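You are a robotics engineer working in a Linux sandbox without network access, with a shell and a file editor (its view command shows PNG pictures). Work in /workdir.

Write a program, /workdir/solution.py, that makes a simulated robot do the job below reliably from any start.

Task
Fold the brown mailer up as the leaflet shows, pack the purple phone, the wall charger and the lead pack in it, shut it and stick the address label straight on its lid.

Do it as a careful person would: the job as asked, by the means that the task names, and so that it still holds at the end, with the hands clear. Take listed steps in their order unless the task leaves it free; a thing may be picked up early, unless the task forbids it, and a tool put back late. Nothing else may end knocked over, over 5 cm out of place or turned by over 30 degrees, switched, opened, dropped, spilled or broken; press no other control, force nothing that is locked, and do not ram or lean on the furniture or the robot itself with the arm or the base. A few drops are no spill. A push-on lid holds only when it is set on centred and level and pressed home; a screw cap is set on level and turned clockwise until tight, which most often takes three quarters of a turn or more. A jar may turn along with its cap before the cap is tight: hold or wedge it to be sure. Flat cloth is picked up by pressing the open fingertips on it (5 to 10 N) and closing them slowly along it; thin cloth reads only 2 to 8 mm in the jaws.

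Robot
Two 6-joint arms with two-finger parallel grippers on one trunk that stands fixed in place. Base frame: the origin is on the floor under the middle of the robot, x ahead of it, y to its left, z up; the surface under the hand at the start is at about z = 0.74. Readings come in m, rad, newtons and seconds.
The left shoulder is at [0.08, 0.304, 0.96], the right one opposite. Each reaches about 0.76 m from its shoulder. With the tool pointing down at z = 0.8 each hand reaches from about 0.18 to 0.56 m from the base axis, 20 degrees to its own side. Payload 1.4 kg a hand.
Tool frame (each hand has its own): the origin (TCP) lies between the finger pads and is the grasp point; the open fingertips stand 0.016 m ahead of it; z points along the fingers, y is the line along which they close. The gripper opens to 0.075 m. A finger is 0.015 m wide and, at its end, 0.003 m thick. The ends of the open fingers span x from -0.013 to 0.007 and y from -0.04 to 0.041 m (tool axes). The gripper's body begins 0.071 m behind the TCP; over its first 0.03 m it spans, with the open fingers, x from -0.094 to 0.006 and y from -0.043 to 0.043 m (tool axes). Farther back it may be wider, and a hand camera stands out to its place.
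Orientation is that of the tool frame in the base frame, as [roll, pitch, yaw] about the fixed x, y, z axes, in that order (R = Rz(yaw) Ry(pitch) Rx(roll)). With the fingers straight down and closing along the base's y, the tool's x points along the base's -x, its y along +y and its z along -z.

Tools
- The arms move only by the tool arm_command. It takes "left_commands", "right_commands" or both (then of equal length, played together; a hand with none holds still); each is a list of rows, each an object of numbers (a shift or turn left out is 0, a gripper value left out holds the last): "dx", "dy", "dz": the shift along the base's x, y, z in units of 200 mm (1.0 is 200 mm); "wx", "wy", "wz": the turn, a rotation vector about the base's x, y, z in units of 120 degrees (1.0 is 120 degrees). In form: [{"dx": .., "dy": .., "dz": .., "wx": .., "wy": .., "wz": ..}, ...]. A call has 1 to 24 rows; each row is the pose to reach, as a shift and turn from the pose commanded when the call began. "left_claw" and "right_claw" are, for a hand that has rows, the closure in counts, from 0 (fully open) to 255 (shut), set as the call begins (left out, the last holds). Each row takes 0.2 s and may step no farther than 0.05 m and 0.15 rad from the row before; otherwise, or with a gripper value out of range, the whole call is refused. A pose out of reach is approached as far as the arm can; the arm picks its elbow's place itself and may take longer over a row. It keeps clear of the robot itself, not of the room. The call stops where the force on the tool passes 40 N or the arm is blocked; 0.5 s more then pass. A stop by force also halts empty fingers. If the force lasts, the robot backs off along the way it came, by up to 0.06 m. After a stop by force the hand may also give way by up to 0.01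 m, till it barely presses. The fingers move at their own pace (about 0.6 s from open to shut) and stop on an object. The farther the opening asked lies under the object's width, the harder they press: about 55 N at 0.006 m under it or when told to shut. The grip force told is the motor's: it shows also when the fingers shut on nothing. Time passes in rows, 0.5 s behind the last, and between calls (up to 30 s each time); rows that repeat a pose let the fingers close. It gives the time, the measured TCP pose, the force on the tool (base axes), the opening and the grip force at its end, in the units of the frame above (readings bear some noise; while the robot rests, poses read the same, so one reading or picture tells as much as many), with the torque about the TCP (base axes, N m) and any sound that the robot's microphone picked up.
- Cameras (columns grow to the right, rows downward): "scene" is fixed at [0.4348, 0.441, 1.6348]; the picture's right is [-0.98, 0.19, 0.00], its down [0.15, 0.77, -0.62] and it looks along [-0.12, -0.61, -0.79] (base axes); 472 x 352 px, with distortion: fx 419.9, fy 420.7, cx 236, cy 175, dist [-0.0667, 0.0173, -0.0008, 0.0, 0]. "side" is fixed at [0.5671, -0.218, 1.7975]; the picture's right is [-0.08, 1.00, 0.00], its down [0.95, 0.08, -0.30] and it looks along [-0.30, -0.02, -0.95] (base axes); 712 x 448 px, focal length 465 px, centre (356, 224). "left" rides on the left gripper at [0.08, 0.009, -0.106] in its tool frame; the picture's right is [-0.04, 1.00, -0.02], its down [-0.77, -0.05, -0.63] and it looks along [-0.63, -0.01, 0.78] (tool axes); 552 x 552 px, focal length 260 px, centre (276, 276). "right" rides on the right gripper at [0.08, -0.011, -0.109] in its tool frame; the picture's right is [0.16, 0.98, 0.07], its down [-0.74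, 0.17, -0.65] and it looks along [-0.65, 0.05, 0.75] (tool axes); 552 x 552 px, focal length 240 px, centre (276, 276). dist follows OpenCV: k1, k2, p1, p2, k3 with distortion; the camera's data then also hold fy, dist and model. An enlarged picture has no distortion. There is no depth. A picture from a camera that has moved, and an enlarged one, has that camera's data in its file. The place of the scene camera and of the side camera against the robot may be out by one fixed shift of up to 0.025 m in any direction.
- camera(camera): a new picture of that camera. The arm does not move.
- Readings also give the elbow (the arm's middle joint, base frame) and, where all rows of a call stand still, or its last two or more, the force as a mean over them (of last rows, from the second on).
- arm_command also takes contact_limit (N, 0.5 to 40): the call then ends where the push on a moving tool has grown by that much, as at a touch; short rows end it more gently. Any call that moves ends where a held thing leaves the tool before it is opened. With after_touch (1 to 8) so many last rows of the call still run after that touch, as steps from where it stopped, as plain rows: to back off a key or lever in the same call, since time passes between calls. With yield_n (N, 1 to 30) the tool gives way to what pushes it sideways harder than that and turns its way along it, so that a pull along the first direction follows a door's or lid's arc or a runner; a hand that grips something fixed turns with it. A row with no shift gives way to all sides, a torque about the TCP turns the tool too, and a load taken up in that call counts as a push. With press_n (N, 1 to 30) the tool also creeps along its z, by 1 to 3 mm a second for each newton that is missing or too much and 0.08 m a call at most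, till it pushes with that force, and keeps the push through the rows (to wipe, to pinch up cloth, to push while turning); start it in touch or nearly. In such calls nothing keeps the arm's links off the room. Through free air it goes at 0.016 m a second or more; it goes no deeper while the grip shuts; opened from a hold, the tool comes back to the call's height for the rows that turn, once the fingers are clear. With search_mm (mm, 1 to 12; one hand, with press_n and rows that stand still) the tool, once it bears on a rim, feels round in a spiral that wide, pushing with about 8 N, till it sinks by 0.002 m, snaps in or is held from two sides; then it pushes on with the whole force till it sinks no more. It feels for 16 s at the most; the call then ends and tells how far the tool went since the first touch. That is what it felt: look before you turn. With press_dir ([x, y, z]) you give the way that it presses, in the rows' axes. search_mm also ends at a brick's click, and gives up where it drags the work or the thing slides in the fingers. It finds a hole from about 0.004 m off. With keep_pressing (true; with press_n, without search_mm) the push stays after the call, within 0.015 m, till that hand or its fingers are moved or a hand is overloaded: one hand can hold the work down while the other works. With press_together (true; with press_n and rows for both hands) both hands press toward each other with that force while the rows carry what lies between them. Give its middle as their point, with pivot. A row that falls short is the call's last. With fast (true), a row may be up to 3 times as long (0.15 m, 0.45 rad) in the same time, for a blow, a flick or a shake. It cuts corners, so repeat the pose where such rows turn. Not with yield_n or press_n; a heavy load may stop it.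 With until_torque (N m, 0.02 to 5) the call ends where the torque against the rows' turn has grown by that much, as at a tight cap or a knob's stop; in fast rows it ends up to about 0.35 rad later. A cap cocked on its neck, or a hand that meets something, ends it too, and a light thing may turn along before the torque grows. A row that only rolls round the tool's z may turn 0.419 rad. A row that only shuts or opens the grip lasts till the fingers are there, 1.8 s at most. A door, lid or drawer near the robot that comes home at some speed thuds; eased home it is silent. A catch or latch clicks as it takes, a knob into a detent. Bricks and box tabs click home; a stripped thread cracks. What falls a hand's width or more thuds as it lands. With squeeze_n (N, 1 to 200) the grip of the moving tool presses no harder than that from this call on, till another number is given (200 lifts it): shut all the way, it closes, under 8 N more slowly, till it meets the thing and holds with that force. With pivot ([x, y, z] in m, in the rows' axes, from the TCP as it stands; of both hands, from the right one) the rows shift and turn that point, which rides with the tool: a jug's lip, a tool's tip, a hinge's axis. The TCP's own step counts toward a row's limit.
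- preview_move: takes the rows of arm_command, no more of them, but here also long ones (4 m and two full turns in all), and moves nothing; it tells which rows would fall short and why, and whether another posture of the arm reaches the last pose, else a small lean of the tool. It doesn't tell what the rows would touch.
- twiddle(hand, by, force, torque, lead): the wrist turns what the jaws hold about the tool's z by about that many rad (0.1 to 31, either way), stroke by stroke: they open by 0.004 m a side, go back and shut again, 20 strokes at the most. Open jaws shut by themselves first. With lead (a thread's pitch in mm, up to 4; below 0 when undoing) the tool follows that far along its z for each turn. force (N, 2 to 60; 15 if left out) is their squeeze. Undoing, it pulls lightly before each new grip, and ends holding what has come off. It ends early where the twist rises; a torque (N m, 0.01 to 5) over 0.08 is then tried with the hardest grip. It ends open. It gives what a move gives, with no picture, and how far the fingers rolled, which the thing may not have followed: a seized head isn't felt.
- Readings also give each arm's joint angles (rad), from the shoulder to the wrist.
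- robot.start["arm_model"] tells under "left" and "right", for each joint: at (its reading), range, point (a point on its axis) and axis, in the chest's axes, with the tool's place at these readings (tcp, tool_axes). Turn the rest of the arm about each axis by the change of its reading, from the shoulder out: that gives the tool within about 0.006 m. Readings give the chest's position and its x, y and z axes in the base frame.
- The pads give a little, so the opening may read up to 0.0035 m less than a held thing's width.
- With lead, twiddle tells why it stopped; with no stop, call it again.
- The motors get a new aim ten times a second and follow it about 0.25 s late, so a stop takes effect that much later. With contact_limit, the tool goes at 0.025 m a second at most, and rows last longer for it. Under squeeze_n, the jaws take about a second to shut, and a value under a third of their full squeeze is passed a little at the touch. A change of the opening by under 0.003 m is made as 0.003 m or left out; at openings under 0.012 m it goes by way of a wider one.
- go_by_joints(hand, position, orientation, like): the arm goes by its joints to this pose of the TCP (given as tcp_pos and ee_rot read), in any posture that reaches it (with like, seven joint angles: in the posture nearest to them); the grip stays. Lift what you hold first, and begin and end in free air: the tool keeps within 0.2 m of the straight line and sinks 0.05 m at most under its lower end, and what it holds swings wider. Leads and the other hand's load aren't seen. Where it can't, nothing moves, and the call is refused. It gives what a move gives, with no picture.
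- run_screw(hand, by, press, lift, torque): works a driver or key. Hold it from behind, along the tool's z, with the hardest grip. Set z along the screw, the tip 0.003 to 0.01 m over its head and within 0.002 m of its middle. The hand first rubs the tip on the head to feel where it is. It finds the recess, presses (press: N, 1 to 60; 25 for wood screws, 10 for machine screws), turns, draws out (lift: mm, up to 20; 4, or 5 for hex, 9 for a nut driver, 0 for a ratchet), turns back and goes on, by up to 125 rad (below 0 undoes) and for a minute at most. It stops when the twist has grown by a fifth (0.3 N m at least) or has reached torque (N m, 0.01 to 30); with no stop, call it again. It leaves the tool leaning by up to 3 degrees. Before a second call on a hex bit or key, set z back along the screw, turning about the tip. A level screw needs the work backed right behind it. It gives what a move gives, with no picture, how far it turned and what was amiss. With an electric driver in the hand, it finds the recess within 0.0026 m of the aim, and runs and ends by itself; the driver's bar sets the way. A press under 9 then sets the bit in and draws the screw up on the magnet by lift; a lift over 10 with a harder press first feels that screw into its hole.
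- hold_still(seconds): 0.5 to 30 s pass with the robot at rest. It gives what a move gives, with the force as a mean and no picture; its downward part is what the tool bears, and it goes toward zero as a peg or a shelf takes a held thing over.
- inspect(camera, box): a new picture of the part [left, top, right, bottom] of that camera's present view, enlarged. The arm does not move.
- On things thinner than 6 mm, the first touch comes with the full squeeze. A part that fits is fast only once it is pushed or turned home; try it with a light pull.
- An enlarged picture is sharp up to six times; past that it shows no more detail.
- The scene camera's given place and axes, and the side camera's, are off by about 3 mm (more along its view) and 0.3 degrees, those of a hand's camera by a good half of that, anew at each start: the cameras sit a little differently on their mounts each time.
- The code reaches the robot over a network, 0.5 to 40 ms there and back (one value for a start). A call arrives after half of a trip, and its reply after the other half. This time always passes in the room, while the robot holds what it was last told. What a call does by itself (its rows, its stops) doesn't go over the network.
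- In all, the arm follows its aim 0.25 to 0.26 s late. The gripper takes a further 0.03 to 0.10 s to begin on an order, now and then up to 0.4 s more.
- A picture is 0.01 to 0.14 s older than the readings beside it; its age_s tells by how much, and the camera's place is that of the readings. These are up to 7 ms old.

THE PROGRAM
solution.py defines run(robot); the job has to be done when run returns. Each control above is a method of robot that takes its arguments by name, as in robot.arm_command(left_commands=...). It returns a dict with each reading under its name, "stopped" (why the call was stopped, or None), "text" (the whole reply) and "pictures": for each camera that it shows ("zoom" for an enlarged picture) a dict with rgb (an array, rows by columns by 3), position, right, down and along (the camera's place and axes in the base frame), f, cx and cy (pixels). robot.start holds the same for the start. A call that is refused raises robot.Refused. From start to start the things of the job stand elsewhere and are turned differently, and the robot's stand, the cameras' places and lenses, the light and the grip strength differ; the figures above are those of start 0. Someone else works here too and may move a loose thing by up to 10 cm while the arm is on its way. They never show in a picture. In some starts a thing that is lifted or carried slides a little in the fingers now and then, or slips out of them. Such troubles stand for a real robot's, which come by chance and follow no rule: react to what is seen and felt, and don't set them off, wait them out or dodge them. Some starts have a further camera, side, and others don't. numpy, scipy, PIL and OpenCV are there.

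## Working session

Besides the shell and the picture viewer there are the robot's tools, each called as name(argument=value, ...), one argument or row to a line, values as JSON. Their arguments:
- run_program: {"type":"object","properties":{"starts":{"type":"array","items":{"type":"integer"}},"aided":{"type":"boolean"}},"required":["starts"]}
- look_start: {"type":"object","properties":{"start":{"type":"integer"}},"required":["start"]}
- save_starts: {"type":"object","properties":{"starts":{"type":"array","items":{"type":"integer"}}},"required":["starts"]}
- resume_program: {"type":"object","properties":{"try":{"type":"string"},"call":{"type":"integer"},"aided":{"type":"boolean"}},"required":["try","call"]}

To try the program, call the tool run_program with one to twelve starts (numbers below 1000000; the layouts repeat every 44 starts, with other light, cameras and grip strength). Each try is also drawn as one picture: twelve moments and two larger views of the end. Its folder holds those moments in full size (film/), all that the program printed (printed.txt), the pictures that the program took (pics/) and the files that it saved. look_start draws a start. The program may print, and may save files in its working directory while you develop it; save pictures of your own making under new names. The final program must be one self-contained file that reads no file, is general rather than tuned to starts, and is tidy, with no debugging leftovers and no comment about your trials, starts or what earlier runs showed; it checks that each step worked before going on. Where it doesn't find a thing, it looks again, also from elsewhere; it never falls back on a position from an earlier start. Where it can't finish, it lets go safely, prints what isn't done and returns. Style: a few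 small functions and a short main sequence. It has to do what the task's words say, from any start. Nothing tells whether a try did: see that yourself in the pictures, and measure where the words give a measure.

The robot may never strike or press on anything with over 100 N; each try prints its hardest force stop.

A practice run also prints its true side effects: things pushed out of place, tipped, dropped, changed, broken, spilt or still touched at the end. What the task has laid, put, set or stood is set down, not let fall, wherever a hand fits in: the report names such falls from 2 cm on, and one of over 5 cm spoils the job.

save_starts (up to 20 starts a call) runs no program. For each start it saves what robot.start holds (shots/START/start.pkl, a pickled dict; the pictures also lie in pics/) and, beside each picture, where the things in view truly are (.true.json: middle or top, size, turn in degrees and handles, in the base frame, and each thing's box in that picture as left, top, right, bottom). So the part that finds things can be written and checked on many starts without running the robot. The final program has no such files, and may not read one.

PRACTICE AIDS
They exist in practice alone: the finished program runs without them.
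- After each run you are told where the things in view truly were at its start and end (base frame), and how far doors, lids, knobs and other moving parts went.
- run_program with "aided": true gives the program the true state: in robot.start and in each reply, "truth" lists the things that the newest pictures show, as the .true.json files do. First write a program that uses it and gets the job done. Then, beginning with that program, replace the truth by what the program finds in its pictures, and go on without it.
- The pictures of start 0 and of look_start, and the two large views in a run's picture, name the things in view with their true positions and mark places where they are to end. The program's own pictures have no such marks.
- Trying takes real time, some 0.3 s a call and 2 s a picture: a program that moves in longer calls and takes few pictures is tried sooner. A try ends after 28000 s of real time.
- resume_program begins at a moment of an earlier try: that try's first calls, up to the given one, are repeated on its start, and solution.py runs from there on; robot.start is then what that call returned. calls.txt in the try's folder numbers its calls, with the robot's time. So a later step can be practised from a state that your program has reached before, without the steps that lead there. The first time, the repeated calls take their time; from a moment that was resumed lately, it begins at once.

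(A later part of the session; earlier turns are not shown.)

```bash
cd /workdir && cat src/2_arms.py; cat dev/harness.py
```

```text
# ---------------------------------------------------------------- arms

JOINTS = [0, 1, 3, 4, 5, 6]
TIP = shift(z=16)
STIFFNESS = np.array([80, 80, 80, 10, 10, 10.0])
FRICTION = np.array([7, 4, 6, 9, 10, 10]) * 1e-3
FRICTION_PER_NM = np.array([0, 1.85, 2, 10, 8, 0]) * 1e-3
DROOP = np.array([0, -3, -3, 0, 0, 0]) * 1e-3
FLEX = np.array([0, 1, 1, 5, 1, 0]) * 1e-3
BACKLASH = np.array([4, 1.2, 0.5, 0.9, 1.1, 1.2]) * 1e-3
LINK_MASS = np.array([1.4, 1.0, 0.45, 0.4, 0.7])
STRETCHED = np.array([0.005, 0.005, 0.55, 0.005, 0.005, 0.005])
PACE = np.array([1.6, 1.6, 1.2, 1, 1, 0.8])
BEAM = np.array([145, 440, 30])
NO_PUSH, NO_LOAD = np.zeros(3), np.zeros((0, 4))
# Ends of a call after which the move can go on: card that slips on a finger, or a pose that is all but reached.
HARMLESS = r"left the tool|short by 0\.0(0[0-6])? m and 0\.0([0-5]\d*)? rad"
# The hand as balls: x, y, z, radius.
FINGER = np.array([(x, r - 2, -h, r) for h, r, xs in ((3, 4, [0]), (20, 6, [0, -20]), (40, 8, [0, -20, -38]),
                                                      (66, 11, [-3, -28, -55, -82])) for x in xs])
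PALM = np.array([(x, y, -89, 13) for x in (-84, -56, -28, -2) for y in (-35, 0, 35)]
                + [(-44, 0, z, 31) for z in (-120, -150, -182)]
                + [(10, 0, -122, 9), (45, 0, -122, 9), (84, 0, -126, 20)])


class Arm:
    """One arm. Poses are those of the point between the fingertips."""

    def __init__(self, start, name):
        model = start["arm_model"][name]
        chest = np.array(start["chest position"])
        self.name = name
        self.side = 1 if name == "right" else -1
        self.zero = np.array(model["at"])[JOINTS]
        self.low, self.high = np.array(model["range"])[JOINTS].T
        self.points = (np.array(model["point"])[JOINTS] + chest) * 1e3
        self.axes = unit(np.array(model["axis"])[JOINTS])
        axes = Rotation.from_matrix(np.array(model["tool_axes"]).T).as_matrix()
        self.tool = frame(axes, (np.array(model["tcp"]) + chest) * 1e3) @ TIP
        self.offsets, self.mount = np.zeros(6), np.eye(4)
        self.read(start)
        self.sent, self.adrift = self.tcp, False
        self.aim = self.wanted = self.q
        self.way, self.push = np.zeros(6), NO_PUSH
        self.load, self.source = NO_LOAD, None

    def read(self, reply):
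        R = Rotation.from_euler("xyz", reply[self.name + "_ee_rot"]).as_matrix()
        self.locate(frame(R, np.array(reply[self.name + "_tcp_pos"]) * 1e3))
        self.gap = reply[self.name + "_finger_gap"] * 1e3
        self.squeeze = reply[self.name + "_grasp_force"]

    def locate(self, tcp):
        self.tcp, self.q = tcp, self.inverse(tcp @ TIP)[0]

    def chain(self, q):
        """The tip's pose by the joint angles, with each joint's axis and a point on it."""
        R, p, axes, points = np.eye(3), np.zeros(3), [], []
        for axis, point, angle in zip(self.axes, self.points, q - self.zero):
            axes.append(R @ axis)
            points.append(R @ point + p)
            R = R @ rot(axis * angle)
            p = points[-1] - R @ point
        return frame(R, p) @ self.tool, np.array(axes), np.array(points)

    def inverse(self, pose):
        """Joint angles for a tip pose, with the elbow up, and by how much it is out of reach."""
        wrist = apply(pose, (-44, 0, -182.3)) - (60, -300.1 * self.side, 960)
        heading = np.arctan2(wrist[1], wrist[0])
        axes = rot(-heading * UP) @ pose[:3, :3]
        pitch, swivel = np.arctan2(axes[0, 2], axes[2, 2]) % (2 * np.pi), -np.arcsin(np.clip(axes[1, 2], -1, 1))
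        roll = (rot(pitch * Y_AXIS) @ rot(swivel * X_AXIS)).T @ axes[:, 0]
        out, up = norm(wrist[:2]) - 20 - 74 * np.sin(pitch), wrist[2] - 74 * np.cos(pitch)
        span = np.clip(np.hypot(out, up), 20, 510)
        elbow = np.arccos((span ** 2 - 264 ** 2 - 252.3 ** 2) / (2 * 264 * 252.3))
        shoulder = np.arctan2(out, up) - np.arctan2(252.3 * np.sin(elbow), 264 + 252.3 * np.cos(elbow))
        elbow += 0.2404
        q = (self.side * heading, shoulder, elbow, pitch - shoulder - elbow,
             np.pi / 2 + self.side * swivel, self.side * np.arctan2(roll[1], roll[0]))
        return np.array(q), np.hypot(out, up) - 510

    def levers(self, q):
        """Torque on each joint for a force at the tip."""
        M, axes, points = self.chain(q)
        return np.cross(axes, M[:3, 3] - points) * 1e-3

    def weight(self, q):
        """Torque of the arm's own weight on each joint."""
        M, axes, p = self.chain(q)
        centres = np.array([*(p[1:4] + p[2:5]) / 2, p[5], apply(M, (-44, 0, -116))])
        borne = np.triu(np.tile(LINK_MASS, (6, 1)), -1)
        moments = borne @ centres - borne.sum(1)[:, None] * p
        return 9.81e-3 * (moments[:, 0] * axes[:, 1] - moments[:, 1] * axes[:, 0])

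    def sag(self, q, way=0):
        """What load and play add to the motors' angles."""
        return FLEX * self.weight(q) - BACKLASH * way

    @property
    def links(self):
        return self.q + self.sag(self.q, np.clip((self.aim - self.q) / 0.008, -1, 1))

    def forward(self, links):
        return self.mount @ self.chain(links + self.offsets)[0]

    @property
    def pose(self):
        return self.forward(self.links)

    @property
    def goal(self):
        return self.forward(self.wanted + self.sag(self.wanted))

    @property
    def force(self):
        """What the fingertips press with, by how far the joints fall short."""
        scale = 1 / (STIFFNESS * (FRICTION + FRICTION_PER_NM * np.abs(self.weight(self.q))))
        torque = STIFFNESS * (self.wanted - self.q)
        return self.push + np.linalg.lstsq(self.levers(self.q) * scale[:, None], torque * scale, rcond=None)[0]

    def solve(self, goal):
        """Motor angles for a true pose, and about how many mm of reach are to spare."""
        q, miss = self.inverse(inv(self.mount) @ goal)
        q = q - self.offsets - self.sag(q)
        return q, min(-miss, 200 * np.minimum(q - self.low, self.high - q).min())

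    def posture(self, goal):
        """Motor angles for a true pose; at the end of its reach the hand gives up a little of its tilt."""
        def miss(angles):
            return offset(self.forward(angles + self.sag(angles)), goal) * np.repeat([1, 40], 3)

        q, spare = self.solve(goal)
        if spare < 0:
            bounds = self.low + STRETCHED, self.high - 0.005
            q = least_squares(miss, np.clip(q, *bounds), bounds=bounds, method="dogbox", max_nfev=12).x
            require(norm(miss(q)) < 9, f"the {self.name} hand is {-spare:.0f} mm short of its goal")
        return q

    def balls(self, q, gap, as_read=False):
        """Centres and radii of balls that fill the hand and the arm: truly, or as the controller has them."""
        M, _, p = self.chain(q if as_read else q + self.offsets)
        finger = FINGER + (0, gap / 2, 0, 0)
        parts = np.vstack([finger, finger * (1, -1, 1, 1), PALM, self.load])
        centres = np.vstack([apply(M, parts[:, :3]), p[4], np.linspace(p[3], p[2], 6), np.linspace(p[2], p[1], 6)[1:4]])
        radii = np.r_[parts[:, 3], 42, 42, 32, 32, 36, 45, 50, 40, 36, 36]
        return centres if as_read else apply(self.mount, centres), radii

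    def command(self, q, push):
        """The TCP pose to send so that the soft, sticky joints come to q and press with push."""
        levers = self.levers(q)
        torque = levers @ push
        self.way = np.clip(self.way + (q - self.wanted) / 0.002 + levers @ (push - self.push) / 0.2, -1, 1)
        band = FRICTION + FRICTION_PER_NM * np.abs(self.weight(q) - torque) + BACKLASH
        aim = q + 0.9 * band * self.way + DROOP + torque / STIFFNESS
        self.wanted, self.push = q, push
        self.aim = np.clip(aim, self.low + 0.005, self.high - 0.005)
        return self.chain(self.aim)[0] @ inv(TIP)


def hand(point, camera, lean=0.0, toward=0.0):
    """Fingers down at a point, the camera's side at one azimuth, the wrist leaning toward another."""
    return shift(*point) @ turn((-sin(toward), cos(toward), 0), lean) @ turn(UP, camera) @ turn(X_AXIS, 180)


def down(newtons):
    return -newtons * UP


def off_body(points):
    """Distance from the beam that carries the arms, or from the post on it."""
    beam = norm(np.maximum(np.abs(points - (0, 0, 820)) - BEAM, 0), axis=1)
    return np.minimum(beam, norm(points[:, :2] + (60, 0), axis=1) - 70)


def curve(start, end, bows, step):
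    """Joint angles along a smooth path that bows away from the straight one."""
    knots = np.linspace(start, end, 4) + np.vstack([np.zeros(6), bows, np.zeros(6)])
    count = 4 + int(norm(np.diff(knots, axis=0) * PACE, axis=1).sum() / step)
    t = (1 - np.cos(np.pi * np.arange(1, count + 1) / count)) / 2
    return np.array([(1 - t) ** 3, 3 * t * (1 - t) ** 2, 3 * t * t * (1 - t), t ** 3]).T @ knots


def way_out(arm, clearance):
    """Joint angles along the short straight way that best backs a hand off what it is close to."""
    ends = [arm.solve(shift(*35 * unit(np.array(way))) @ arm.goal)[0] for way in product((-1, 0, 1), repeat=3) if any(way)]
    return max((np.linspace(arm.wanted, end, 4) for end in ends), key=lambda path: sum(map(clearance, path)))


class Rig:
    """Both arms, moved along joint paths."""

    def __init__(self, robot):
        self.robot = robot
        self.left, self.right = self.arms = [Arm(robot.start, name) for name in ("left", "right")]
        self.table = 740.0
        self.clicks = 0

    def arm(self, side):
        return self.arms[side > 0]

    def take(self, reply):
        self.clicks += reply["text"].count("click")
        for arm in self.arms:
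            arm.read(reply)

    def restate(self, arm, tcp):
        """Sends the commanded pose outright: rows only count from the last one, which a stop changes."""
        arm.sent, angles = tcp, Rotation.from_matrix(tcp[:3, :3]).as_euler("xyz")
        with suppress(self.robot.Refused):
            self.take(self.robot.go_by_joints(hand=arm.name, position=list(tcp[:3, 3] / 1e3),
                                              orientation=list(angles), like=list(np.insert(arm.q, 2, 0))))

    def send(self, poses, options):
        """One call with these TCP poses; returns how many were done, and why not all."""
        for arm in poses:
            steps = [offset(arm.sent, pose) / np.repeat([200, rad(120)], 3) for pose in poses[arm]]
            options[arm.name + "_commands"] = [dict(zip("dx dy dz wx wy wz".split(), s.tolist())) for s in steps]
        reply = self.robot.arm_command(fast=True, **options)
        self.take(reply)
        problem = reply["stopped"] or "".join(re.findall(".*out of reach.*", reply["text"]))
        done = int([*re.findall(r"row (\d+)", problem), len(steps)][0])
        for arm in self.arms:
            if "now the measured one" in reply["text"]:
                arm.sent, arm.adrift = arm.tcp, True
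            elif arm in poses:
                arm.sent, arm.adrift = poses[arm][done - 1], arm.adrift or bool(problem)
                if problem and not re.search(HARMLESS, problem):
                    self.restate(arm, arm.tcp)
        return done - bool(reply["stopped"]), problem

    def play(self, paths, settle=1, gap=None, **options):
        """Runs, for each arm, a list of (joint angles, push); the fingers go to the gap as it begins."""
        count = max(map(len, paths.values())) + settle
        for arm in paths:
            if gap is not None:
                options[arm.name + "_claw"] = int(round(255 * (1 - min(gap, 75) / 75)))
            if not arm.push.any():
                arm.way = np.clip(arm.way + (arm.wanted - arm.q) / 0.002, -1, 1)
        first, breaks = 0, 0
        while first < count:
            rows = range(first, min(first + 24, count))
            poses = {arm: [arm.command(*path[min(i, len(path) - 1)]) for i in rows] for arm, path in paths.items()}
            done, problem = self.send(poses, options)
            first, breaks = first + done, breaks + bool(problem)
            if problem and "left the tool" in problem:
                paths = {arm: paths.get(arm, [(arm.wanted, arm.push)]) for arm in self.arms}
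            if breaks > 3 or problem and not re.search(HARMLESS, problem):
                for arm in self.arms:
                    if arm.adrift:
                        arm.wanted, arm.aim, arm.push = arm.q, arm.q, NO_PUSH
                raise Trouble(problem)

    def move(self, routes, speed=80.0, settle=1, **options):
        """Straight lines through poses, or (pose, push) pairs; the arms keep in step."""
        paths = {arm: [] for arm in routes}
        last = {arm: (arm.goal, arm.push) for arm in routes}
        for i in range(max(map(len, routes.values()))):
            stops = {arm: route[min(i, len(route) - 1)] for arm, route in routes.items()}
            stops = {arm: stop if isinstance(stop, tuple) else (stop, NO_PUSH) for arm, stop in stops.items()}
            count = 1
            for arm, (pose, push) in stops.items():
                way = offset(last[arm][0], pose)
                joints = np.abs(arm.solve(pose)[0] - arm.solve(last[arm][0])[0]).max()
                count = max(count, max(norm(way[:3]), 80 * joints) / (0.2 * speed), norm(way[3:]) / 0.15,
                            norm(push - last[arm][1]) / 3)
            for (arm, (pose, push)), t in product(stops.items(), np.linspace(0, 1, int(np.ceil(count)) + 1)[1:]):
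                paths[arm].append((arm.posture(between(last[arm][0], pose, t)), last[arm][1] * (1 - t) + push * t))
            last = stops
        self.play(paths, settle, **options)

    def grip(self, gap, *arms, settle=2, **options):
        self.play({arm: [(arm.wanted, arm.push)] for arm in arms}, settle, gap, **options)

    def grip_card(self, *arms):
        self.grip(0, *arms)
        require(min(arm.gap for arm in arms) > 0.45, "the fingers missed the card")

    def room(self, arm, gap, obstacles):
        """A function that tells by how much a posture stays clear of everything."""
        things = cKDTree(obstacles)
        other = self.arm(-arm.side)
        others, widths = other.balls(other.q, other.gap)

        def clearance(q):
            if (q < arm.low - 0.04).any() or (q > arm.high + 0.04).any():
                return -100
            centres, radii = arm.balls(q, gap)
            arms = (norm(centres[:, None] - others, axis=2) - widths).min(1) - 15
            free = [things.query(centres)[0], centres[:, 2] - self.table, off_body(centres) - 20, arms]
            shoulder = norm(centres[:-9] - arm.points[1], axis=1) - radii[:-9] - 85
            return min((np.min(free, 0) - radii).min(), shoulder.min())
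        return clearance

    def swing(self, arm, goal, obstacles, gap=None):
        """Through free air, by the joints and round whatever is in the way."""
        if arm.adrift:
            self.restate(arm, arm.sent)
            arm.adrift = False
        clearance = self.room(arm, max(arm.gap, gap or 0), obstacles)
        lead = way_out(arm, clearance) if clearance(arm.wanted) < 18 else [arm.wanted]
        start, end = lead[-1], arm.posture(goal)
        ends = np.array([clearance(start), clearance(end)]) - 2
        random, least = np.random.default_rng(0), np.inf
        for spread in np.linspace(0, 1, 150):
            bows = spread * (random.normal(0, 0.8, (2, 6)) / PACE + (0, -0.5, -0.3, 0, 0, 0))
            path = curve(start, end, bows, 0.07)
            needed = np.minimum((ends + 40 * norm((path[:, None] - (start, end)) * PACE, axis=2)).min(1), 30)
            lack = max(need - clearance(q) for q, need in zip(path, needed))
            if lack < least:
                least, best = lack, bows
            if least <= 10 * spread:
                break
        require(least <= 25, f"the {arm.name} arm finds no free way")
        cramped = len(lead) > 1 and gap is not None and abs(gap - arm.gap) > 2
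        self.play({arm: [(q, NO_PUSH) for q in (*lead[1:], *curve(start, end, best, 0.17))]}, 2, None if cramped else gap)
        require(apart(arm.pose, arm.goal) < 30, f"the {arm.name} arm is held up")
        if cramped:
            self.grip(gap, arm, settle=1)


# dev harness: logging against the truth, state saving for resumes
import sys,os,re,pickle,glob,time,copy,traceback
import numpy as np,sol
from sol import *
np.set_printoptions(precision=1,suppress=True,linewidth=220)
TN={'front':'front wall','back':'back wall','lid':'lid','tuck':'tuck flap','wing':'%s lid wing','outer':'%s outer wall','top':'%s wall top','inner':'%s inner wall','front_ear':'%s front ear','back_ear':'%s back ear'}
AB={'front':'F','back':'B','lid':'L','tuck':'T','wing':'w','outer':'o','top':'t','inner':'i','front_ear':'fe','back_ear':'be'}
NAMES=[None]+['brown mailer '+TN[p].replace('%s','right' if s>0 else 'left') for p,s in PARTS[1:]]
SHORT=[None]+[('' if p in SPINE else 'r' if s>0 else 'l')+AB[p] for p,s in PARTS[1:]]
class G:sights=[];peek=();cheat=True;calls=0;pics=0;truth={};stamp={};shown=np.zeros(len(PARTS));W=np.zeros(3);t=0;key=None;bench=None;verbose=True;looks=[];states={}
def tpose(n='brown mailer'):
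    t=G.truth.get(n);return None if t is None else shift(*np.array(t['centre'])*1e3+G.W)@turn(UP,t['yaw'])
def tangles():return np.array([0]+[G.truth.get(n,{}).get('now',0) for n in NAMES[1:]],float)
def fmt(v):return ' '.join(f'{x:.0f}' for x in v)
def tstate():
    a=tangles();m=G.truth.get('brown mailer')
    if not m:return ''
    o=f"[{fmt(tpose()[:2,3])} {m['yaw']:.0f}"+(f" t{m['tilt']}" if m.get('tilt',0)>1 else '')+'] '
    for i in range(1,len(a)):
        if abs(a[i]-G.shown[i])>2.5:o+=f'{SHORT[i]}={a[i]:.0f} ';G.shown[i]=a[i]
    return o
def where():
    f=[f for f in traceback.extract_stack() if f.filename.endswith('sol.py') and f.lineno>STEP0];return '.'.join(x.name[:9] for x in f[-2:-1])+(f"/{f[-1].name[:10]}{f[-1].lineno-getattr(getattr(sol,f[-1].name,None),'__code__',tpose.__code__).co_firstlineno}" if f else '')
STEP0=sol.locate_blank.__code__.co_firstlineno
def key(r):return (r['t'],*r['left_tcp_pos'],*r['right_tcp_pos'])
class Robot:
    def __init__(s,r):s.r=r;s.start=r.start;s.Refused=r.Refused;s.note(r.start)
    def note(s,r):
        for t in r.get('truth',[]):
            o=G.truth.get(t['name'])
            if o and 'mailer' not in t['name'] and norm(np.subtract(o['centre'],t['centre']))>(.0015 if 'label' in t['name'] else .006) and not re.search('carry|label|rake',where()):print('MOVED',G.calls,t['name'],fmt(np.subtract(t['centre'],o['centre'])*1e3)) if 'label' in t['name'] else print(f"#{G.calls} moved",t['name'],fmt(np.array(t['centre'])*1e3+G.W))
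        for t in r.get('truth',[]):G.truth[t['name']]=t;G.stamp[t['name']]=G.calls
        if 't' in r:G.t=r['t'];G.key=key(r);G.moved=G.calls
    def __getattr__(s,k):
        def f(**o):
            G.calls+=1;r=getattr(s.r,k)(**o);s.note(r)
            for p in r.get('pictures',{}).values():p['n']=G.pics;G.pics+=1
            if k not in('inspect','camera'):
                for l in r['text'].split('\n'):
                    if not re.match(r'(stops so far|t:|left_|right_|chest|(left|right) joints allow)',l):print('  !',re.sub(r'.*arm can: ','reach: ',l)[:130])
            return r
        return f
def wrap(owner,name):
    def deco(g):
        f=getattr(owner,name);setattr(owner,name,lambda *a,**k:g(f,*a,**k))
    return deco
@wrap(View,'__init__')
def _(f,self,picture,pose,tint,balls):
    f(self,picture,pose,tint,balls);self.args=({k:v for k,v in picture.items() if k!='rgb'},pose,tint,balls)
def peek(b):
    # dev only: an extra picture to refresh the truth
    if G.peek and b.box and any(p in where() for p in G.peek):b.cameras.look(b.cameras.fixed[-1],b.box.points())
@wrap(Rig,'play')
def _(f,self,paths,*a,**k):
    arms=list(paths)
    try:f(self,paths,*a,**k)
    finally:
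        if self.mat is not None and 'label' not in where():
            for x,p in paths.items():
                m=min((self.fixtures.query(c)[0]-r).min() for q,_ in p for c,r in[x.balls(q,x.gap)])
                if m<8:print(f'NEAR {G.calls} {where()} {m:.0f}')
        peek(self);old=G.__dict__.get('line');s=tstate();free=any(x.name=='swing' for x in traceback.extract_stack());G.line=s.split(']')[0]+'] '
        if G.verbose and self.box and not(free and s==old):
            print(f"#{G.calls} {where()}{' go' if free else ''} {s[len(old):] if old and s.startswith(old) else s}"+''.join(f"|{a.name[0]} g{a.gap:.0f}/{a.squeeze:.0f} f{fmt(self.box.pose[:3,:3].T@a.force)} p{fmt(apply(inv(self.box.pose if tpose() is None else tpose()),a.pose[:3,3]))}" for a in arms).replace('-0 ','0 '))
def keep(kind,views,**o):
    G.looks.append(dict(kind=kind,views=[v.args for v in views],truth=copy.deepcopy(G.truth),fresh={n for n,c in G.stamp.items() if c>G.calls-len(views)},W=G.W,call=G.calls,where=where(),**o));pickle.dump(G.looks,open('looks.pkl','wb'))
def boxerr(box,fresh):
    if 'brown mailer' not in G.truth:return f'[{fmt(box.pose[:2,3])} {yaw(box.pose):.0f}] {fmt(box.angles[1:])}'
    T=tpose();e=box.angles-tangles()
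    return (f"e{fmt(box.pose[:2,3]-T[:2,3])} {(yaw(box.pose)-yaw(T)+180)%360-180:.0f} " if 'brown mailer' in fresh else '')+' '.join(f'{SHORT[i]}{e[i]:+.0f}' for i in range(1,len(e)) if abs(e[i])>4 and NAMES[i] in fresh)
if hasattr(Mailer,'track'):
  @wrap(Mailer,'track')
  def _(f,self,views,*a):
    keep('track',views,box=(self.pose,self.angles.copy()),args=a);t=time.process_time();r=f(self,views,*a)
    print(f"#{G.calls} {where()} LOOK{len(G.looks)-1} {tstate()}: {boxerr(self,G.looks[-1]['fresh'])} q{r:.2f} ~"+' '.join(f'{SHORT[i]}{self.angles[i]:.0f}' for i in range(1,len(PARTS)) if NAMES[i] not in G.looks[-1]['fresh'] and abs(self.angles[i]-G.shown[i])>4),end='')
    fresh=G.looks[-1]['fresh']
    if G.cheat and 'brown mailer' in fresh:
        T=shift(*tpose()[:2,3],a[0])@turn(UP,yaw(tpose()));A=np.where([n in fresh for n in NAMES],tangles(),self.angles)
        if apart(T,self.pose)>8 or r<.3:self.pose=T;r=1;print(' CHEAT',end='')
        self.angles=np.where(np.abs(A-self.angles)>5,A,self.angles)
    print();return r
@wrap(Bench,'overview')
def _(f,self,**k):
    v=f(self,**k);keep('overview',v,table=self.table,box=self.box and (self.box.pose,self.box.angles));return v
ITN={'phone':('purple phone',90),'lead pack':('lead pack',0),'charger':('wall charger',0),'label':('address label',0)}
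def iterr(n,P):
    T=tpose(ITN[n][0])
    return fmt([*P[:2,3],yaw(P)]) if T is None else 'e'+fmt([*apply(inv(P),T[:3,3])[:2],(yaw(P)-yaw(T)-ITN[n][1]+90)%180-90])
@wrap(sol,'find_item')
def _(f,views,name,cells,allowed):
    s,P=f(views,name,cells,allowed);keep('item',views,name=name,pose=P);print(f"#{G.calls} ITEM{len(G.looks)-1} {name[:5]} {s:.2f} {iterr(name,P)}");return s,P
@wrap(sol,'find_label')
def _(f,views,*a):
    s,P=f(views,*a);keep('label',views,pose=P);print(f"#{G.calls} LABEL{len(G.looks)-1} {s:.2f} {iterr('label',P)}");return s,P
@wrap(sol,'calibrate')
def _(f,cameras,sightings,blank):
    B,e=f(cameras,sightings,blank);G.W=np.zeros(3);T=tpose()
    if T is not None:G.W=B[:3,3]+(0,0,.8)-T[:3,3]
    print('cal',len(e),f'{np.median(e):.1f} {e.max():.1f} W',G.W);return B,e
def save(bench,name):
    r=bench.robot;bench.robot=None;G.states[G.key]=(name,G.moved,G.W,copy.deepcopy(G.truth),pickle.dumps(bench));bench.robot=r;pickle.dump(G.states,open('state.pkl','wb'))
def load(data,robot):
    b=pickle.loads(data);b.robot=robot
    return b
def begin(robot):
    sys.stdout=open('log.txt','w',buffering=1);now=robot.start;robot=Robot(robot)
    if now['t']==0:
        b=Bench(robot)
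        for p in b.cameras.first.values():p['rgb']=np.zeros(p['rgb'].shape[:2]+(0,))
        return b
    st=re.search(r'start(\d+)',os.getcwd()).group(1);far=lambda k:np.abs(np.subtract(k,key(now)))@[1,*[300]*6];best=9e9
    for f in sorted(glob.glob(f'/workdir/runs/*_start{st}/looks.pkl')+glob.glob(f'/workdir/runs/*_start{st}/new'))[::-1]:
        f=os.path.dirname(f)+'/state.pkl'
        if not os.path.exists(f):continue
        d=pickle.load(open(f,'rb'));k=min(d,key=far);best=min(best,far(k))
        if far(k)<4:
            name,G.calls,G.W,tr,data=d[k];G.moved=G.calls;G.truth={**tr,**G.truth};print('resumed',f.split('/')[-2],name,G.calls,round(far(k),2));b=load(data,robot);b.take(now);return b
    raise SystemExit(f'NO STATE {best}')
PREP='calibrate_on_blank;map_room;find_items;plan_spots'
ALL='PREP;bring_blank;raise_front_wall;raise_back_wall;fold_left_side;fold_right_side;pack;fold_wings;fold_tuck;shut_lid;stick_label'
def steps(robot,text):
    text=text.replace('ALL',ALL).replace('PREP',PREP);b=begin(robot);open('new','w')
    try:
        for s in text.split(';'):
            s=s.strip();name,*args=s.split(' ',1);t=time.time()
            eval(f"{name}(b,{''.join(args)})",vars(sol),dict(b=b));save(b,s);print(f'== #{G.moved} {s} t{G.t:.0f} {tstate()}')
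    except Trouble as e:print('TROUBLE',G.moved,e);save(b,'trouble')
    except Exception:print(traceback.format_exc()[-700:])
def views_of(run,look):
    fs=sorted((f for f in glob.glob(f'/workdir/runs/{run}/pics/*.png') if '/000_' not in f),key=lambda f:int(os.path.basename(f).split('_')[0]))
    return [View(dict(p,rgb=cv2.imread(fs[p['n']])[:,:,::-1]),*a) for p,*a in look['views']]
def looks_of(run):return pickle.load(open(f'/workdir/runs/{run}/looks.pkl','rb'))
def load(data,robot):
    b=pickle.loads(data);b.robot=robot
    for k,v in dict(labelled=False).items():b.__dict__.setdefault(k,v)
    for a in b.arms:a.__dict__.setdefault('source',None)
    return b
def verdict():
    if 'brown mailer' not in G.truth:return
    B=inv(tpose());o=[]
    for n in('purple phone','lead pack','wall charger','address label'):
        if n in G.truth:P=B@tpose(n);o.append(f"{n.split()[-1][:5]} {fmt([*P[:3,3],yaw(P)])}"+(f" t{G.truth[n]['tilt']}" if G.truth[n].get('tilt',0)>3 else ''))
    print('END',f't{G.t:.0f}',' | '.join(o),'|',fmt(tangles()[1:]))
def JOBS(b,first=0,last=9):
    # the real main sequence, with a saved state after each step
    def logged(f):
        def g(b):
            try:f(b)
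            except (Trouble,b.robot.Refused):print('TROUBLE in',f.__name__,G.moved,end=' ');save(b,'trouble');raise
            save(b,f.__name__);print(f'== #{G.moved} {f.__name__} t{G.t:.0f} {tstate()}')
        return g
    for name,fs in list(JOB.items())[first:last]:
        if not achieve(b,tuple(map(logged,fs))):print('GAVE UP',name);break
    verdict()
sol.JOBS=JOBS
_load=load
def load(data,robot):
    b=_load(data,robot)
    if b.box:b.box.__dict__.setdefault('latched',b.__dict__.get('latched',[]))
    return b
@wrap(sol,'calibrate')
def _(f,cameras,sightings,blank):
    r=cameras.rig.robot;cameras.rig.robot=None
    pickle.dump((cameras,sightings,blank,G.__dict__.get('sights')),open(f'cal{G.calls}.pkl','wb'));cameras.rig.robot=r;G.sights=[]
    return f(cameras,sightings,blank)
@wrap(sol,'fit_blank')
def _(f,view,pose):
    P=f(view,pose);G.sights.append((view.args,pose,P,[(a.q,a.aim,a.wanted) for a in G.bench.arms] if G.bench else None));return P
@wrap(sol,'locate_blank')
def _(f,b):
    G.bench=b;return f(b)
def EXP(b,name):
    exec(open(f'/workdir/dev/{name}.py').read(),{**globals(),**vars(sol),'bench':b,'G':G})
sol.EXP=EXP
def wall(side):
    a=tangles();o,t,i=(a[part(p,side)] for p in('outer','top','inner'));P=apply(fold('inner',o,t,i),(219.4,0,MID))
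    return f"o{o:.1f} t{t:.1f} i{i:.1f} tab {P[0]:.1f} {P[2]:.1f} fe{a[part('front_ear',side)]:.1f} be{a[part('back_ear',side)]:.1f}"
```

```bash
cd /workdir && cat dev/see.py; ./py - <<'E'
import cv2,glob,numpy as np
ims=[]
for s in (101,88,107,118):
    f=sorted(glob.glob(f'/workdir/runs/102_start{s}/pics/000_side.png'))[0]
    im=cv2.imread(f)[40:420,100:660]
    ims.append(cv2.resize(im,None,fx=1.3,fy=1.3))
cv2.imwrite('/tmp/m.png',np.vstack([np.hstack(ims[:2]),np.hstack(ims[2:])]))
E
```

```text
# ./py dev/see.py RUN look,look [cams] [width]: the looks' pictures with the true (green) model drawn on
from harness import *
def overlay(v,box,im,col,k):
    for p in PARTS:
        P=box.rim(*p)[:,0];ok=box.trace(v.eye,P,PARTS)[0]<3
        for x in v.project(P[ok]):cv2.circle(im,tuple(np.int32((x+.5)*k*16)),12,col,-1,cv2.LINE_AA,4)
def see(run,looks,cams=None,w=330,boxes=None,cols=5):
    run=glob.glob(f'/workdir/runs/{run}*')[0].split('/')[-1];L=looks_of(run);ims=[]
    for i in looks:
        for j,v in enumerate(views_of(run,L[i])):
            if cams and str(j) not in cams:continue
            im=np.uint8(np.clip((v.rgb-8)/255,0,1)**.8*255)[:,:,::-1];k=w/max(im.shape[:2]);im=cv2.resize(im,None,fx=k,fy=k,interpolation=cv2.INTER_AREA)
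            if boxes:overlay(v,boxes[i],im,(0,0,255),k)
            ims.append(np.pad(im,((0,w-im.shape[0]),(0,w-im.shape[1]),(0,0))))
    cols=min(cols,len(ims));ims+=[0*ims[0]]*(-len(ims)%cols);cv2.imwrite('/tmp/m.png',np.vstack([np.hstack(ims[i:i+cols]) for i in range(0,len(ims),cols)]))
if __name__=='__main__':a=sys.argv+[None]*3;see(a[1],eval(a[2]+','),a[3],int(a[4] or 330),cols=int(a[5] or 4))
```

View /tmp/m.png

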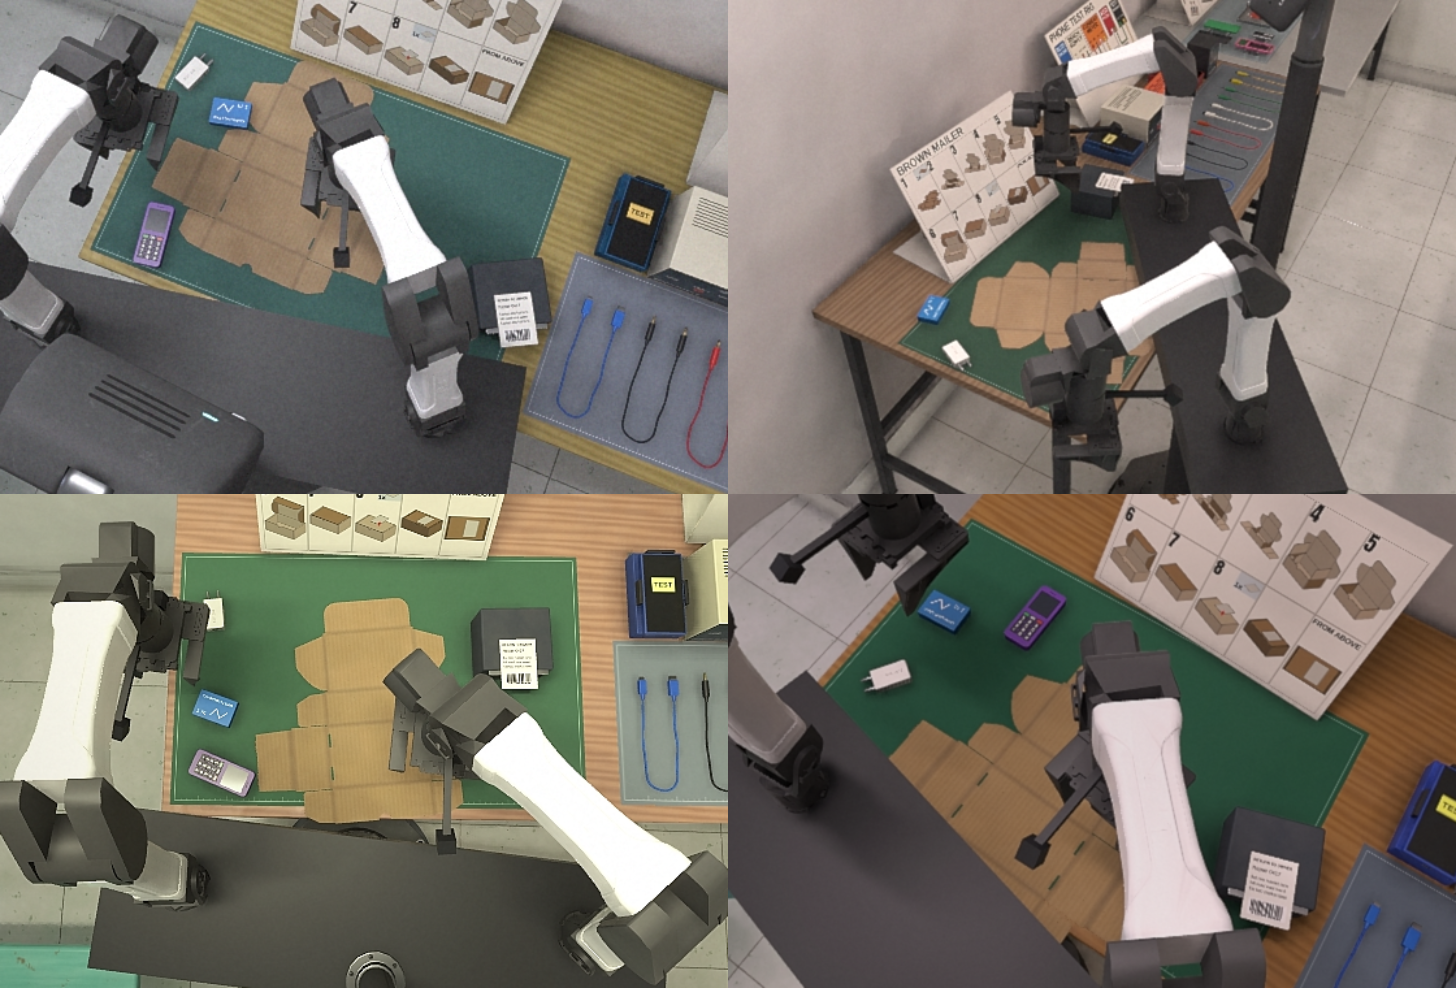

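```bash
cd /workdir && ./last 88 66 225 102 | grep -vE "carry(11|13|19|20)" | cut -c1-120; grep -E "^#(7[0-9]|1[0-9][0-9]|2[0-2][0-9]) moved" runs/102_start88/log.txt | head -20
```

```text
#67 ITEM6 phone 0.50 e-2 -2 -1
#67 ITEM7 lead 0.69 e2 -1 -0
#67 ITEM8 charg 0.80 e11 -2 0
== #59 find_items t104 [257 -145 -99] 
== #59 plan_spots t104 [257 -145 -99] 
#73 ITEM9 phone 0.56 e-0 -0 -1
#74 carry8 |r g75/0 f0 0 -1 p-194 47 5
#78 carry17 |r g48/11 f0 0 -1 p223 129 3
#87 ITEM10 charg 0.76 e-11 -0 -3
#88 carry8 |l g75/0 f1 1 -1 p-165 299 4
#93 carry17 |l g34/10 f1 0 -2 p-163 86 5
#102 ITEM11 charg 0.76 e9 -0 0
#107 ITEM12 charg 0.79 e-9 -2 -3
#108 carry8 |r g75/0 f-1 0 1 p-164 86 3
#113 carry17 |r g34/10 f0 0 -2 p262 33 4
#122 ITEM13 lead 0.70 e-4 1 -3
#123 carry8 |r g75/0 f0 0 1 p-35 366 4
#127 carry17 |r g49/8 f-1 1 -3 p-157 86 5
#136 ITEM14 lead 0.71 e0 -1 0
#137 carry8 |l g75/0 f0 0 1 p-163 83 4
#141 carry17 |l g47/11 f0 0 -2 p-164 85 5
#149 ITEM15 lead 0.73 e0 -3 -3
#150 carry8 |l g75/0 f0 0 1 p-166 84 4
#154 carry17 |l g47/10 f0 0 -2 p-164 87 4
#162 ITEM16 lead 0.73 e-0 2 0
#163 carry8 |l g75/0 f0 0 2 p-167 87 3
#167 carry17 |l g47/10 f0 0 -1 p-163 86 4
#175 ITEM17 lead 0.73 e0 -2 -3
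#176 carry8 |l g75/0 f0 0 -1 p-162 85 5
#180 carry17 |l g47/12 f0 0 -2 p-163 85 4
#188 ITEM18 lead 0.73 e1 2 0
#189 carry8 |l g75/0 f0 0 1 p-163 84 4
#193 carry17 |l g47/9 f0 0 -2 p-165 86 4
#201 ITEM19 lead 0.72 e0 -1 -3
#202 carry8 |l g75/0 f0 0 0 p-168 86 5
#206 carry17 |l g47/10 f0 0 -1 p-165 87 3
#214 ITEM20 lead 0.72 e1 1 1
#215 carry8 |l g75/0 f0 0 0 p-164 86 5
#219 carry17 |l g47/10 f0 0 -1 p-164 88 5
TROUBLE in raise_front_wall 221 Trouble: the lead pack could not be put aside
#223 let_go4 |l g61/0 f0 0 1 p-164 89 38
#224 let_go4 |l g75/0 f0 0 1 p-162 89 39
#225 let_go4 |l g75/0 f0 0 1 p-162 91 88
```

```bash
cd /workdir && ./last 107 66 80 102; ./last 118 180 225 102
```

```text
#66 ITEM6 phone 0.57 e-1 4 -2
#66 ITEM7 lead 0.69 e2 3 -2
#66 ITEM8 charg 0.70 e5 2 -6
== #58 find_items t105 [313 23 -78] 
== #58 plan_spots t105 [313 23 -78] 
#72 ITEM9 phone 0.63 e-1 2 -2
 ! reach: row 2 (row 2: the arm would meet the robot's body; short by 0.006 m and 0.0 rad)
 ! reach: row 1 (row 1: the arm would meet the robot's body; short by 0.012 m and 0.0 rad)
#75 carry8 |l g75/0 f0 0 0 p-280 -8 22
TROUBLE in raise_front_wall 75 Trouble: left hand out of reach, approached as far as the arm can: row 1 (row 1: the arm would meet the robot's body; short by 0.012 m and 
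#76 let_go4 |l g75/0 f0 0 0 p-280 -6 22
#77 let_go4 |l g75/0 f0 0 0 p-280 -8 22
#78 let_go4 |l g75/0 f0 -1 1 p-282 -2 70
#79 let_go4 |r g20/0 f0 0 0 p409 -110 254
#80 let_go4 |r g34/0 f0 0 0 p408 -110 253
#180 crease_fro16 [332 102 -84] F=142 rfe=-3 lfe=-3 |r g2/55 f0 -2 -5 p52 -25 21
#181 crease_fro18 [329 101 -84] F=146 rfe=-9 lfe=-9 |r g8/4 f-1 1 -8 p53 -27 10
#182 crease_fro19 rfe=-11 lfe=-11 |r g8/3 f-1 1 -7 p53 -26 12
#183 crease_fro20 |r g8/1 f1 1 -3 p54 -32 12
#184 crease_fro21 |r g1/54 f0 1 -3 p54 -33 14
#185 crease_fro22 [316 104 -84 t4] F=87 rfe=-1 lfe=-1 |r g1/55 f0 1 0 p55 -56 29
#186 crease_fro23 [317 103 -84 t4] |r g1/55 f0 0 0 p54 -56 30
#187 crease_fro23 [315 102 -84] |r g30/0 f0 0 1 p54 -57 43
#188 crease_fro23 |r g30/0 f0 0 -1 p83 -52 84
#192 crease_fro24 LOOK21 [315 102 -84] : e1 -0 -1 q0.84 ~
== #188 raise_front_wall t302 [315 102 -84] 
#197 hold9 LOOK22 [315 102 -84] : e0 -0 -1 q0.81 ~
#198 hold10 |r g40/0 f1 0 1 p55 -61 45
#199 hold11 [316 103 -84] |r g1/55 f-1 0 -1 p55 -61 45
#200 hold14 [332 101 -84] |r g1/55 f-1 0 -1 p55 -60 46
#201 hold15 [330 99 -84] |r g1/56 f0 0 -11 p57 -62 42
#205 hold16 LOOK23 [330 99 -84] : e0 -1 -1 q0.70 ~
#207 lift_back_7 [336 94 -85 t13] |r g1/55 f-1 0 0 p65 -54 39
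#208 lift_back_8 [335 95 -85 t13] |l g60/0 f-1 0 1 p-106 98 23
#209 lift_back_9 lbe=20 |l g1/55 f1 0 0 p-107 99 20
#210 lift_back_11 [327 99 -85 t2] lbe=3 |r g1/55 f-3 1 -4 p57 -58 44|l g1/55 f2 0 -6 p-113 57 35
#211 lift_back_13 lw=-3 |r g1/55 f-1 0 -2 p57 -58 44
#212 lift_back_13 |r g31/0 f0 0 0 p58 -58 43
#213 lift_back_13 |r g31/0 f0 0 0 p93 -55 77
#214 lift_back_14 [327 98 -85 t2] B=88 |r g31/0 f-2 0 -2 p205 -80 124
#218 lift_back_15 LOOK24 [327 98 -85 t2] : e-0 -1 -1 ri-5 q0.69 ~ro4
#220 raise_back9 [340 81 -87] B=141 L=-16 lbe=-14 lw=74 |l g1/55 f3 5 -12 p-118 39 23
#221 raise_back10 [403 102 -74 t22] F=77 B=89 lbe=4 lw=83 lt=11 li=10 |l g1/55 f1 -1 0 p-122 56 -19
#225 raise_back11 LOOK25 [401 101 -74 t22] : e19 -1 14 F+8 L+15 lw-85 lt-9 li-10 q0.00 ~ro4 ri-5
TROUBLE in raise_back_wall 221 Trouble: the mailer was lost from sight
```

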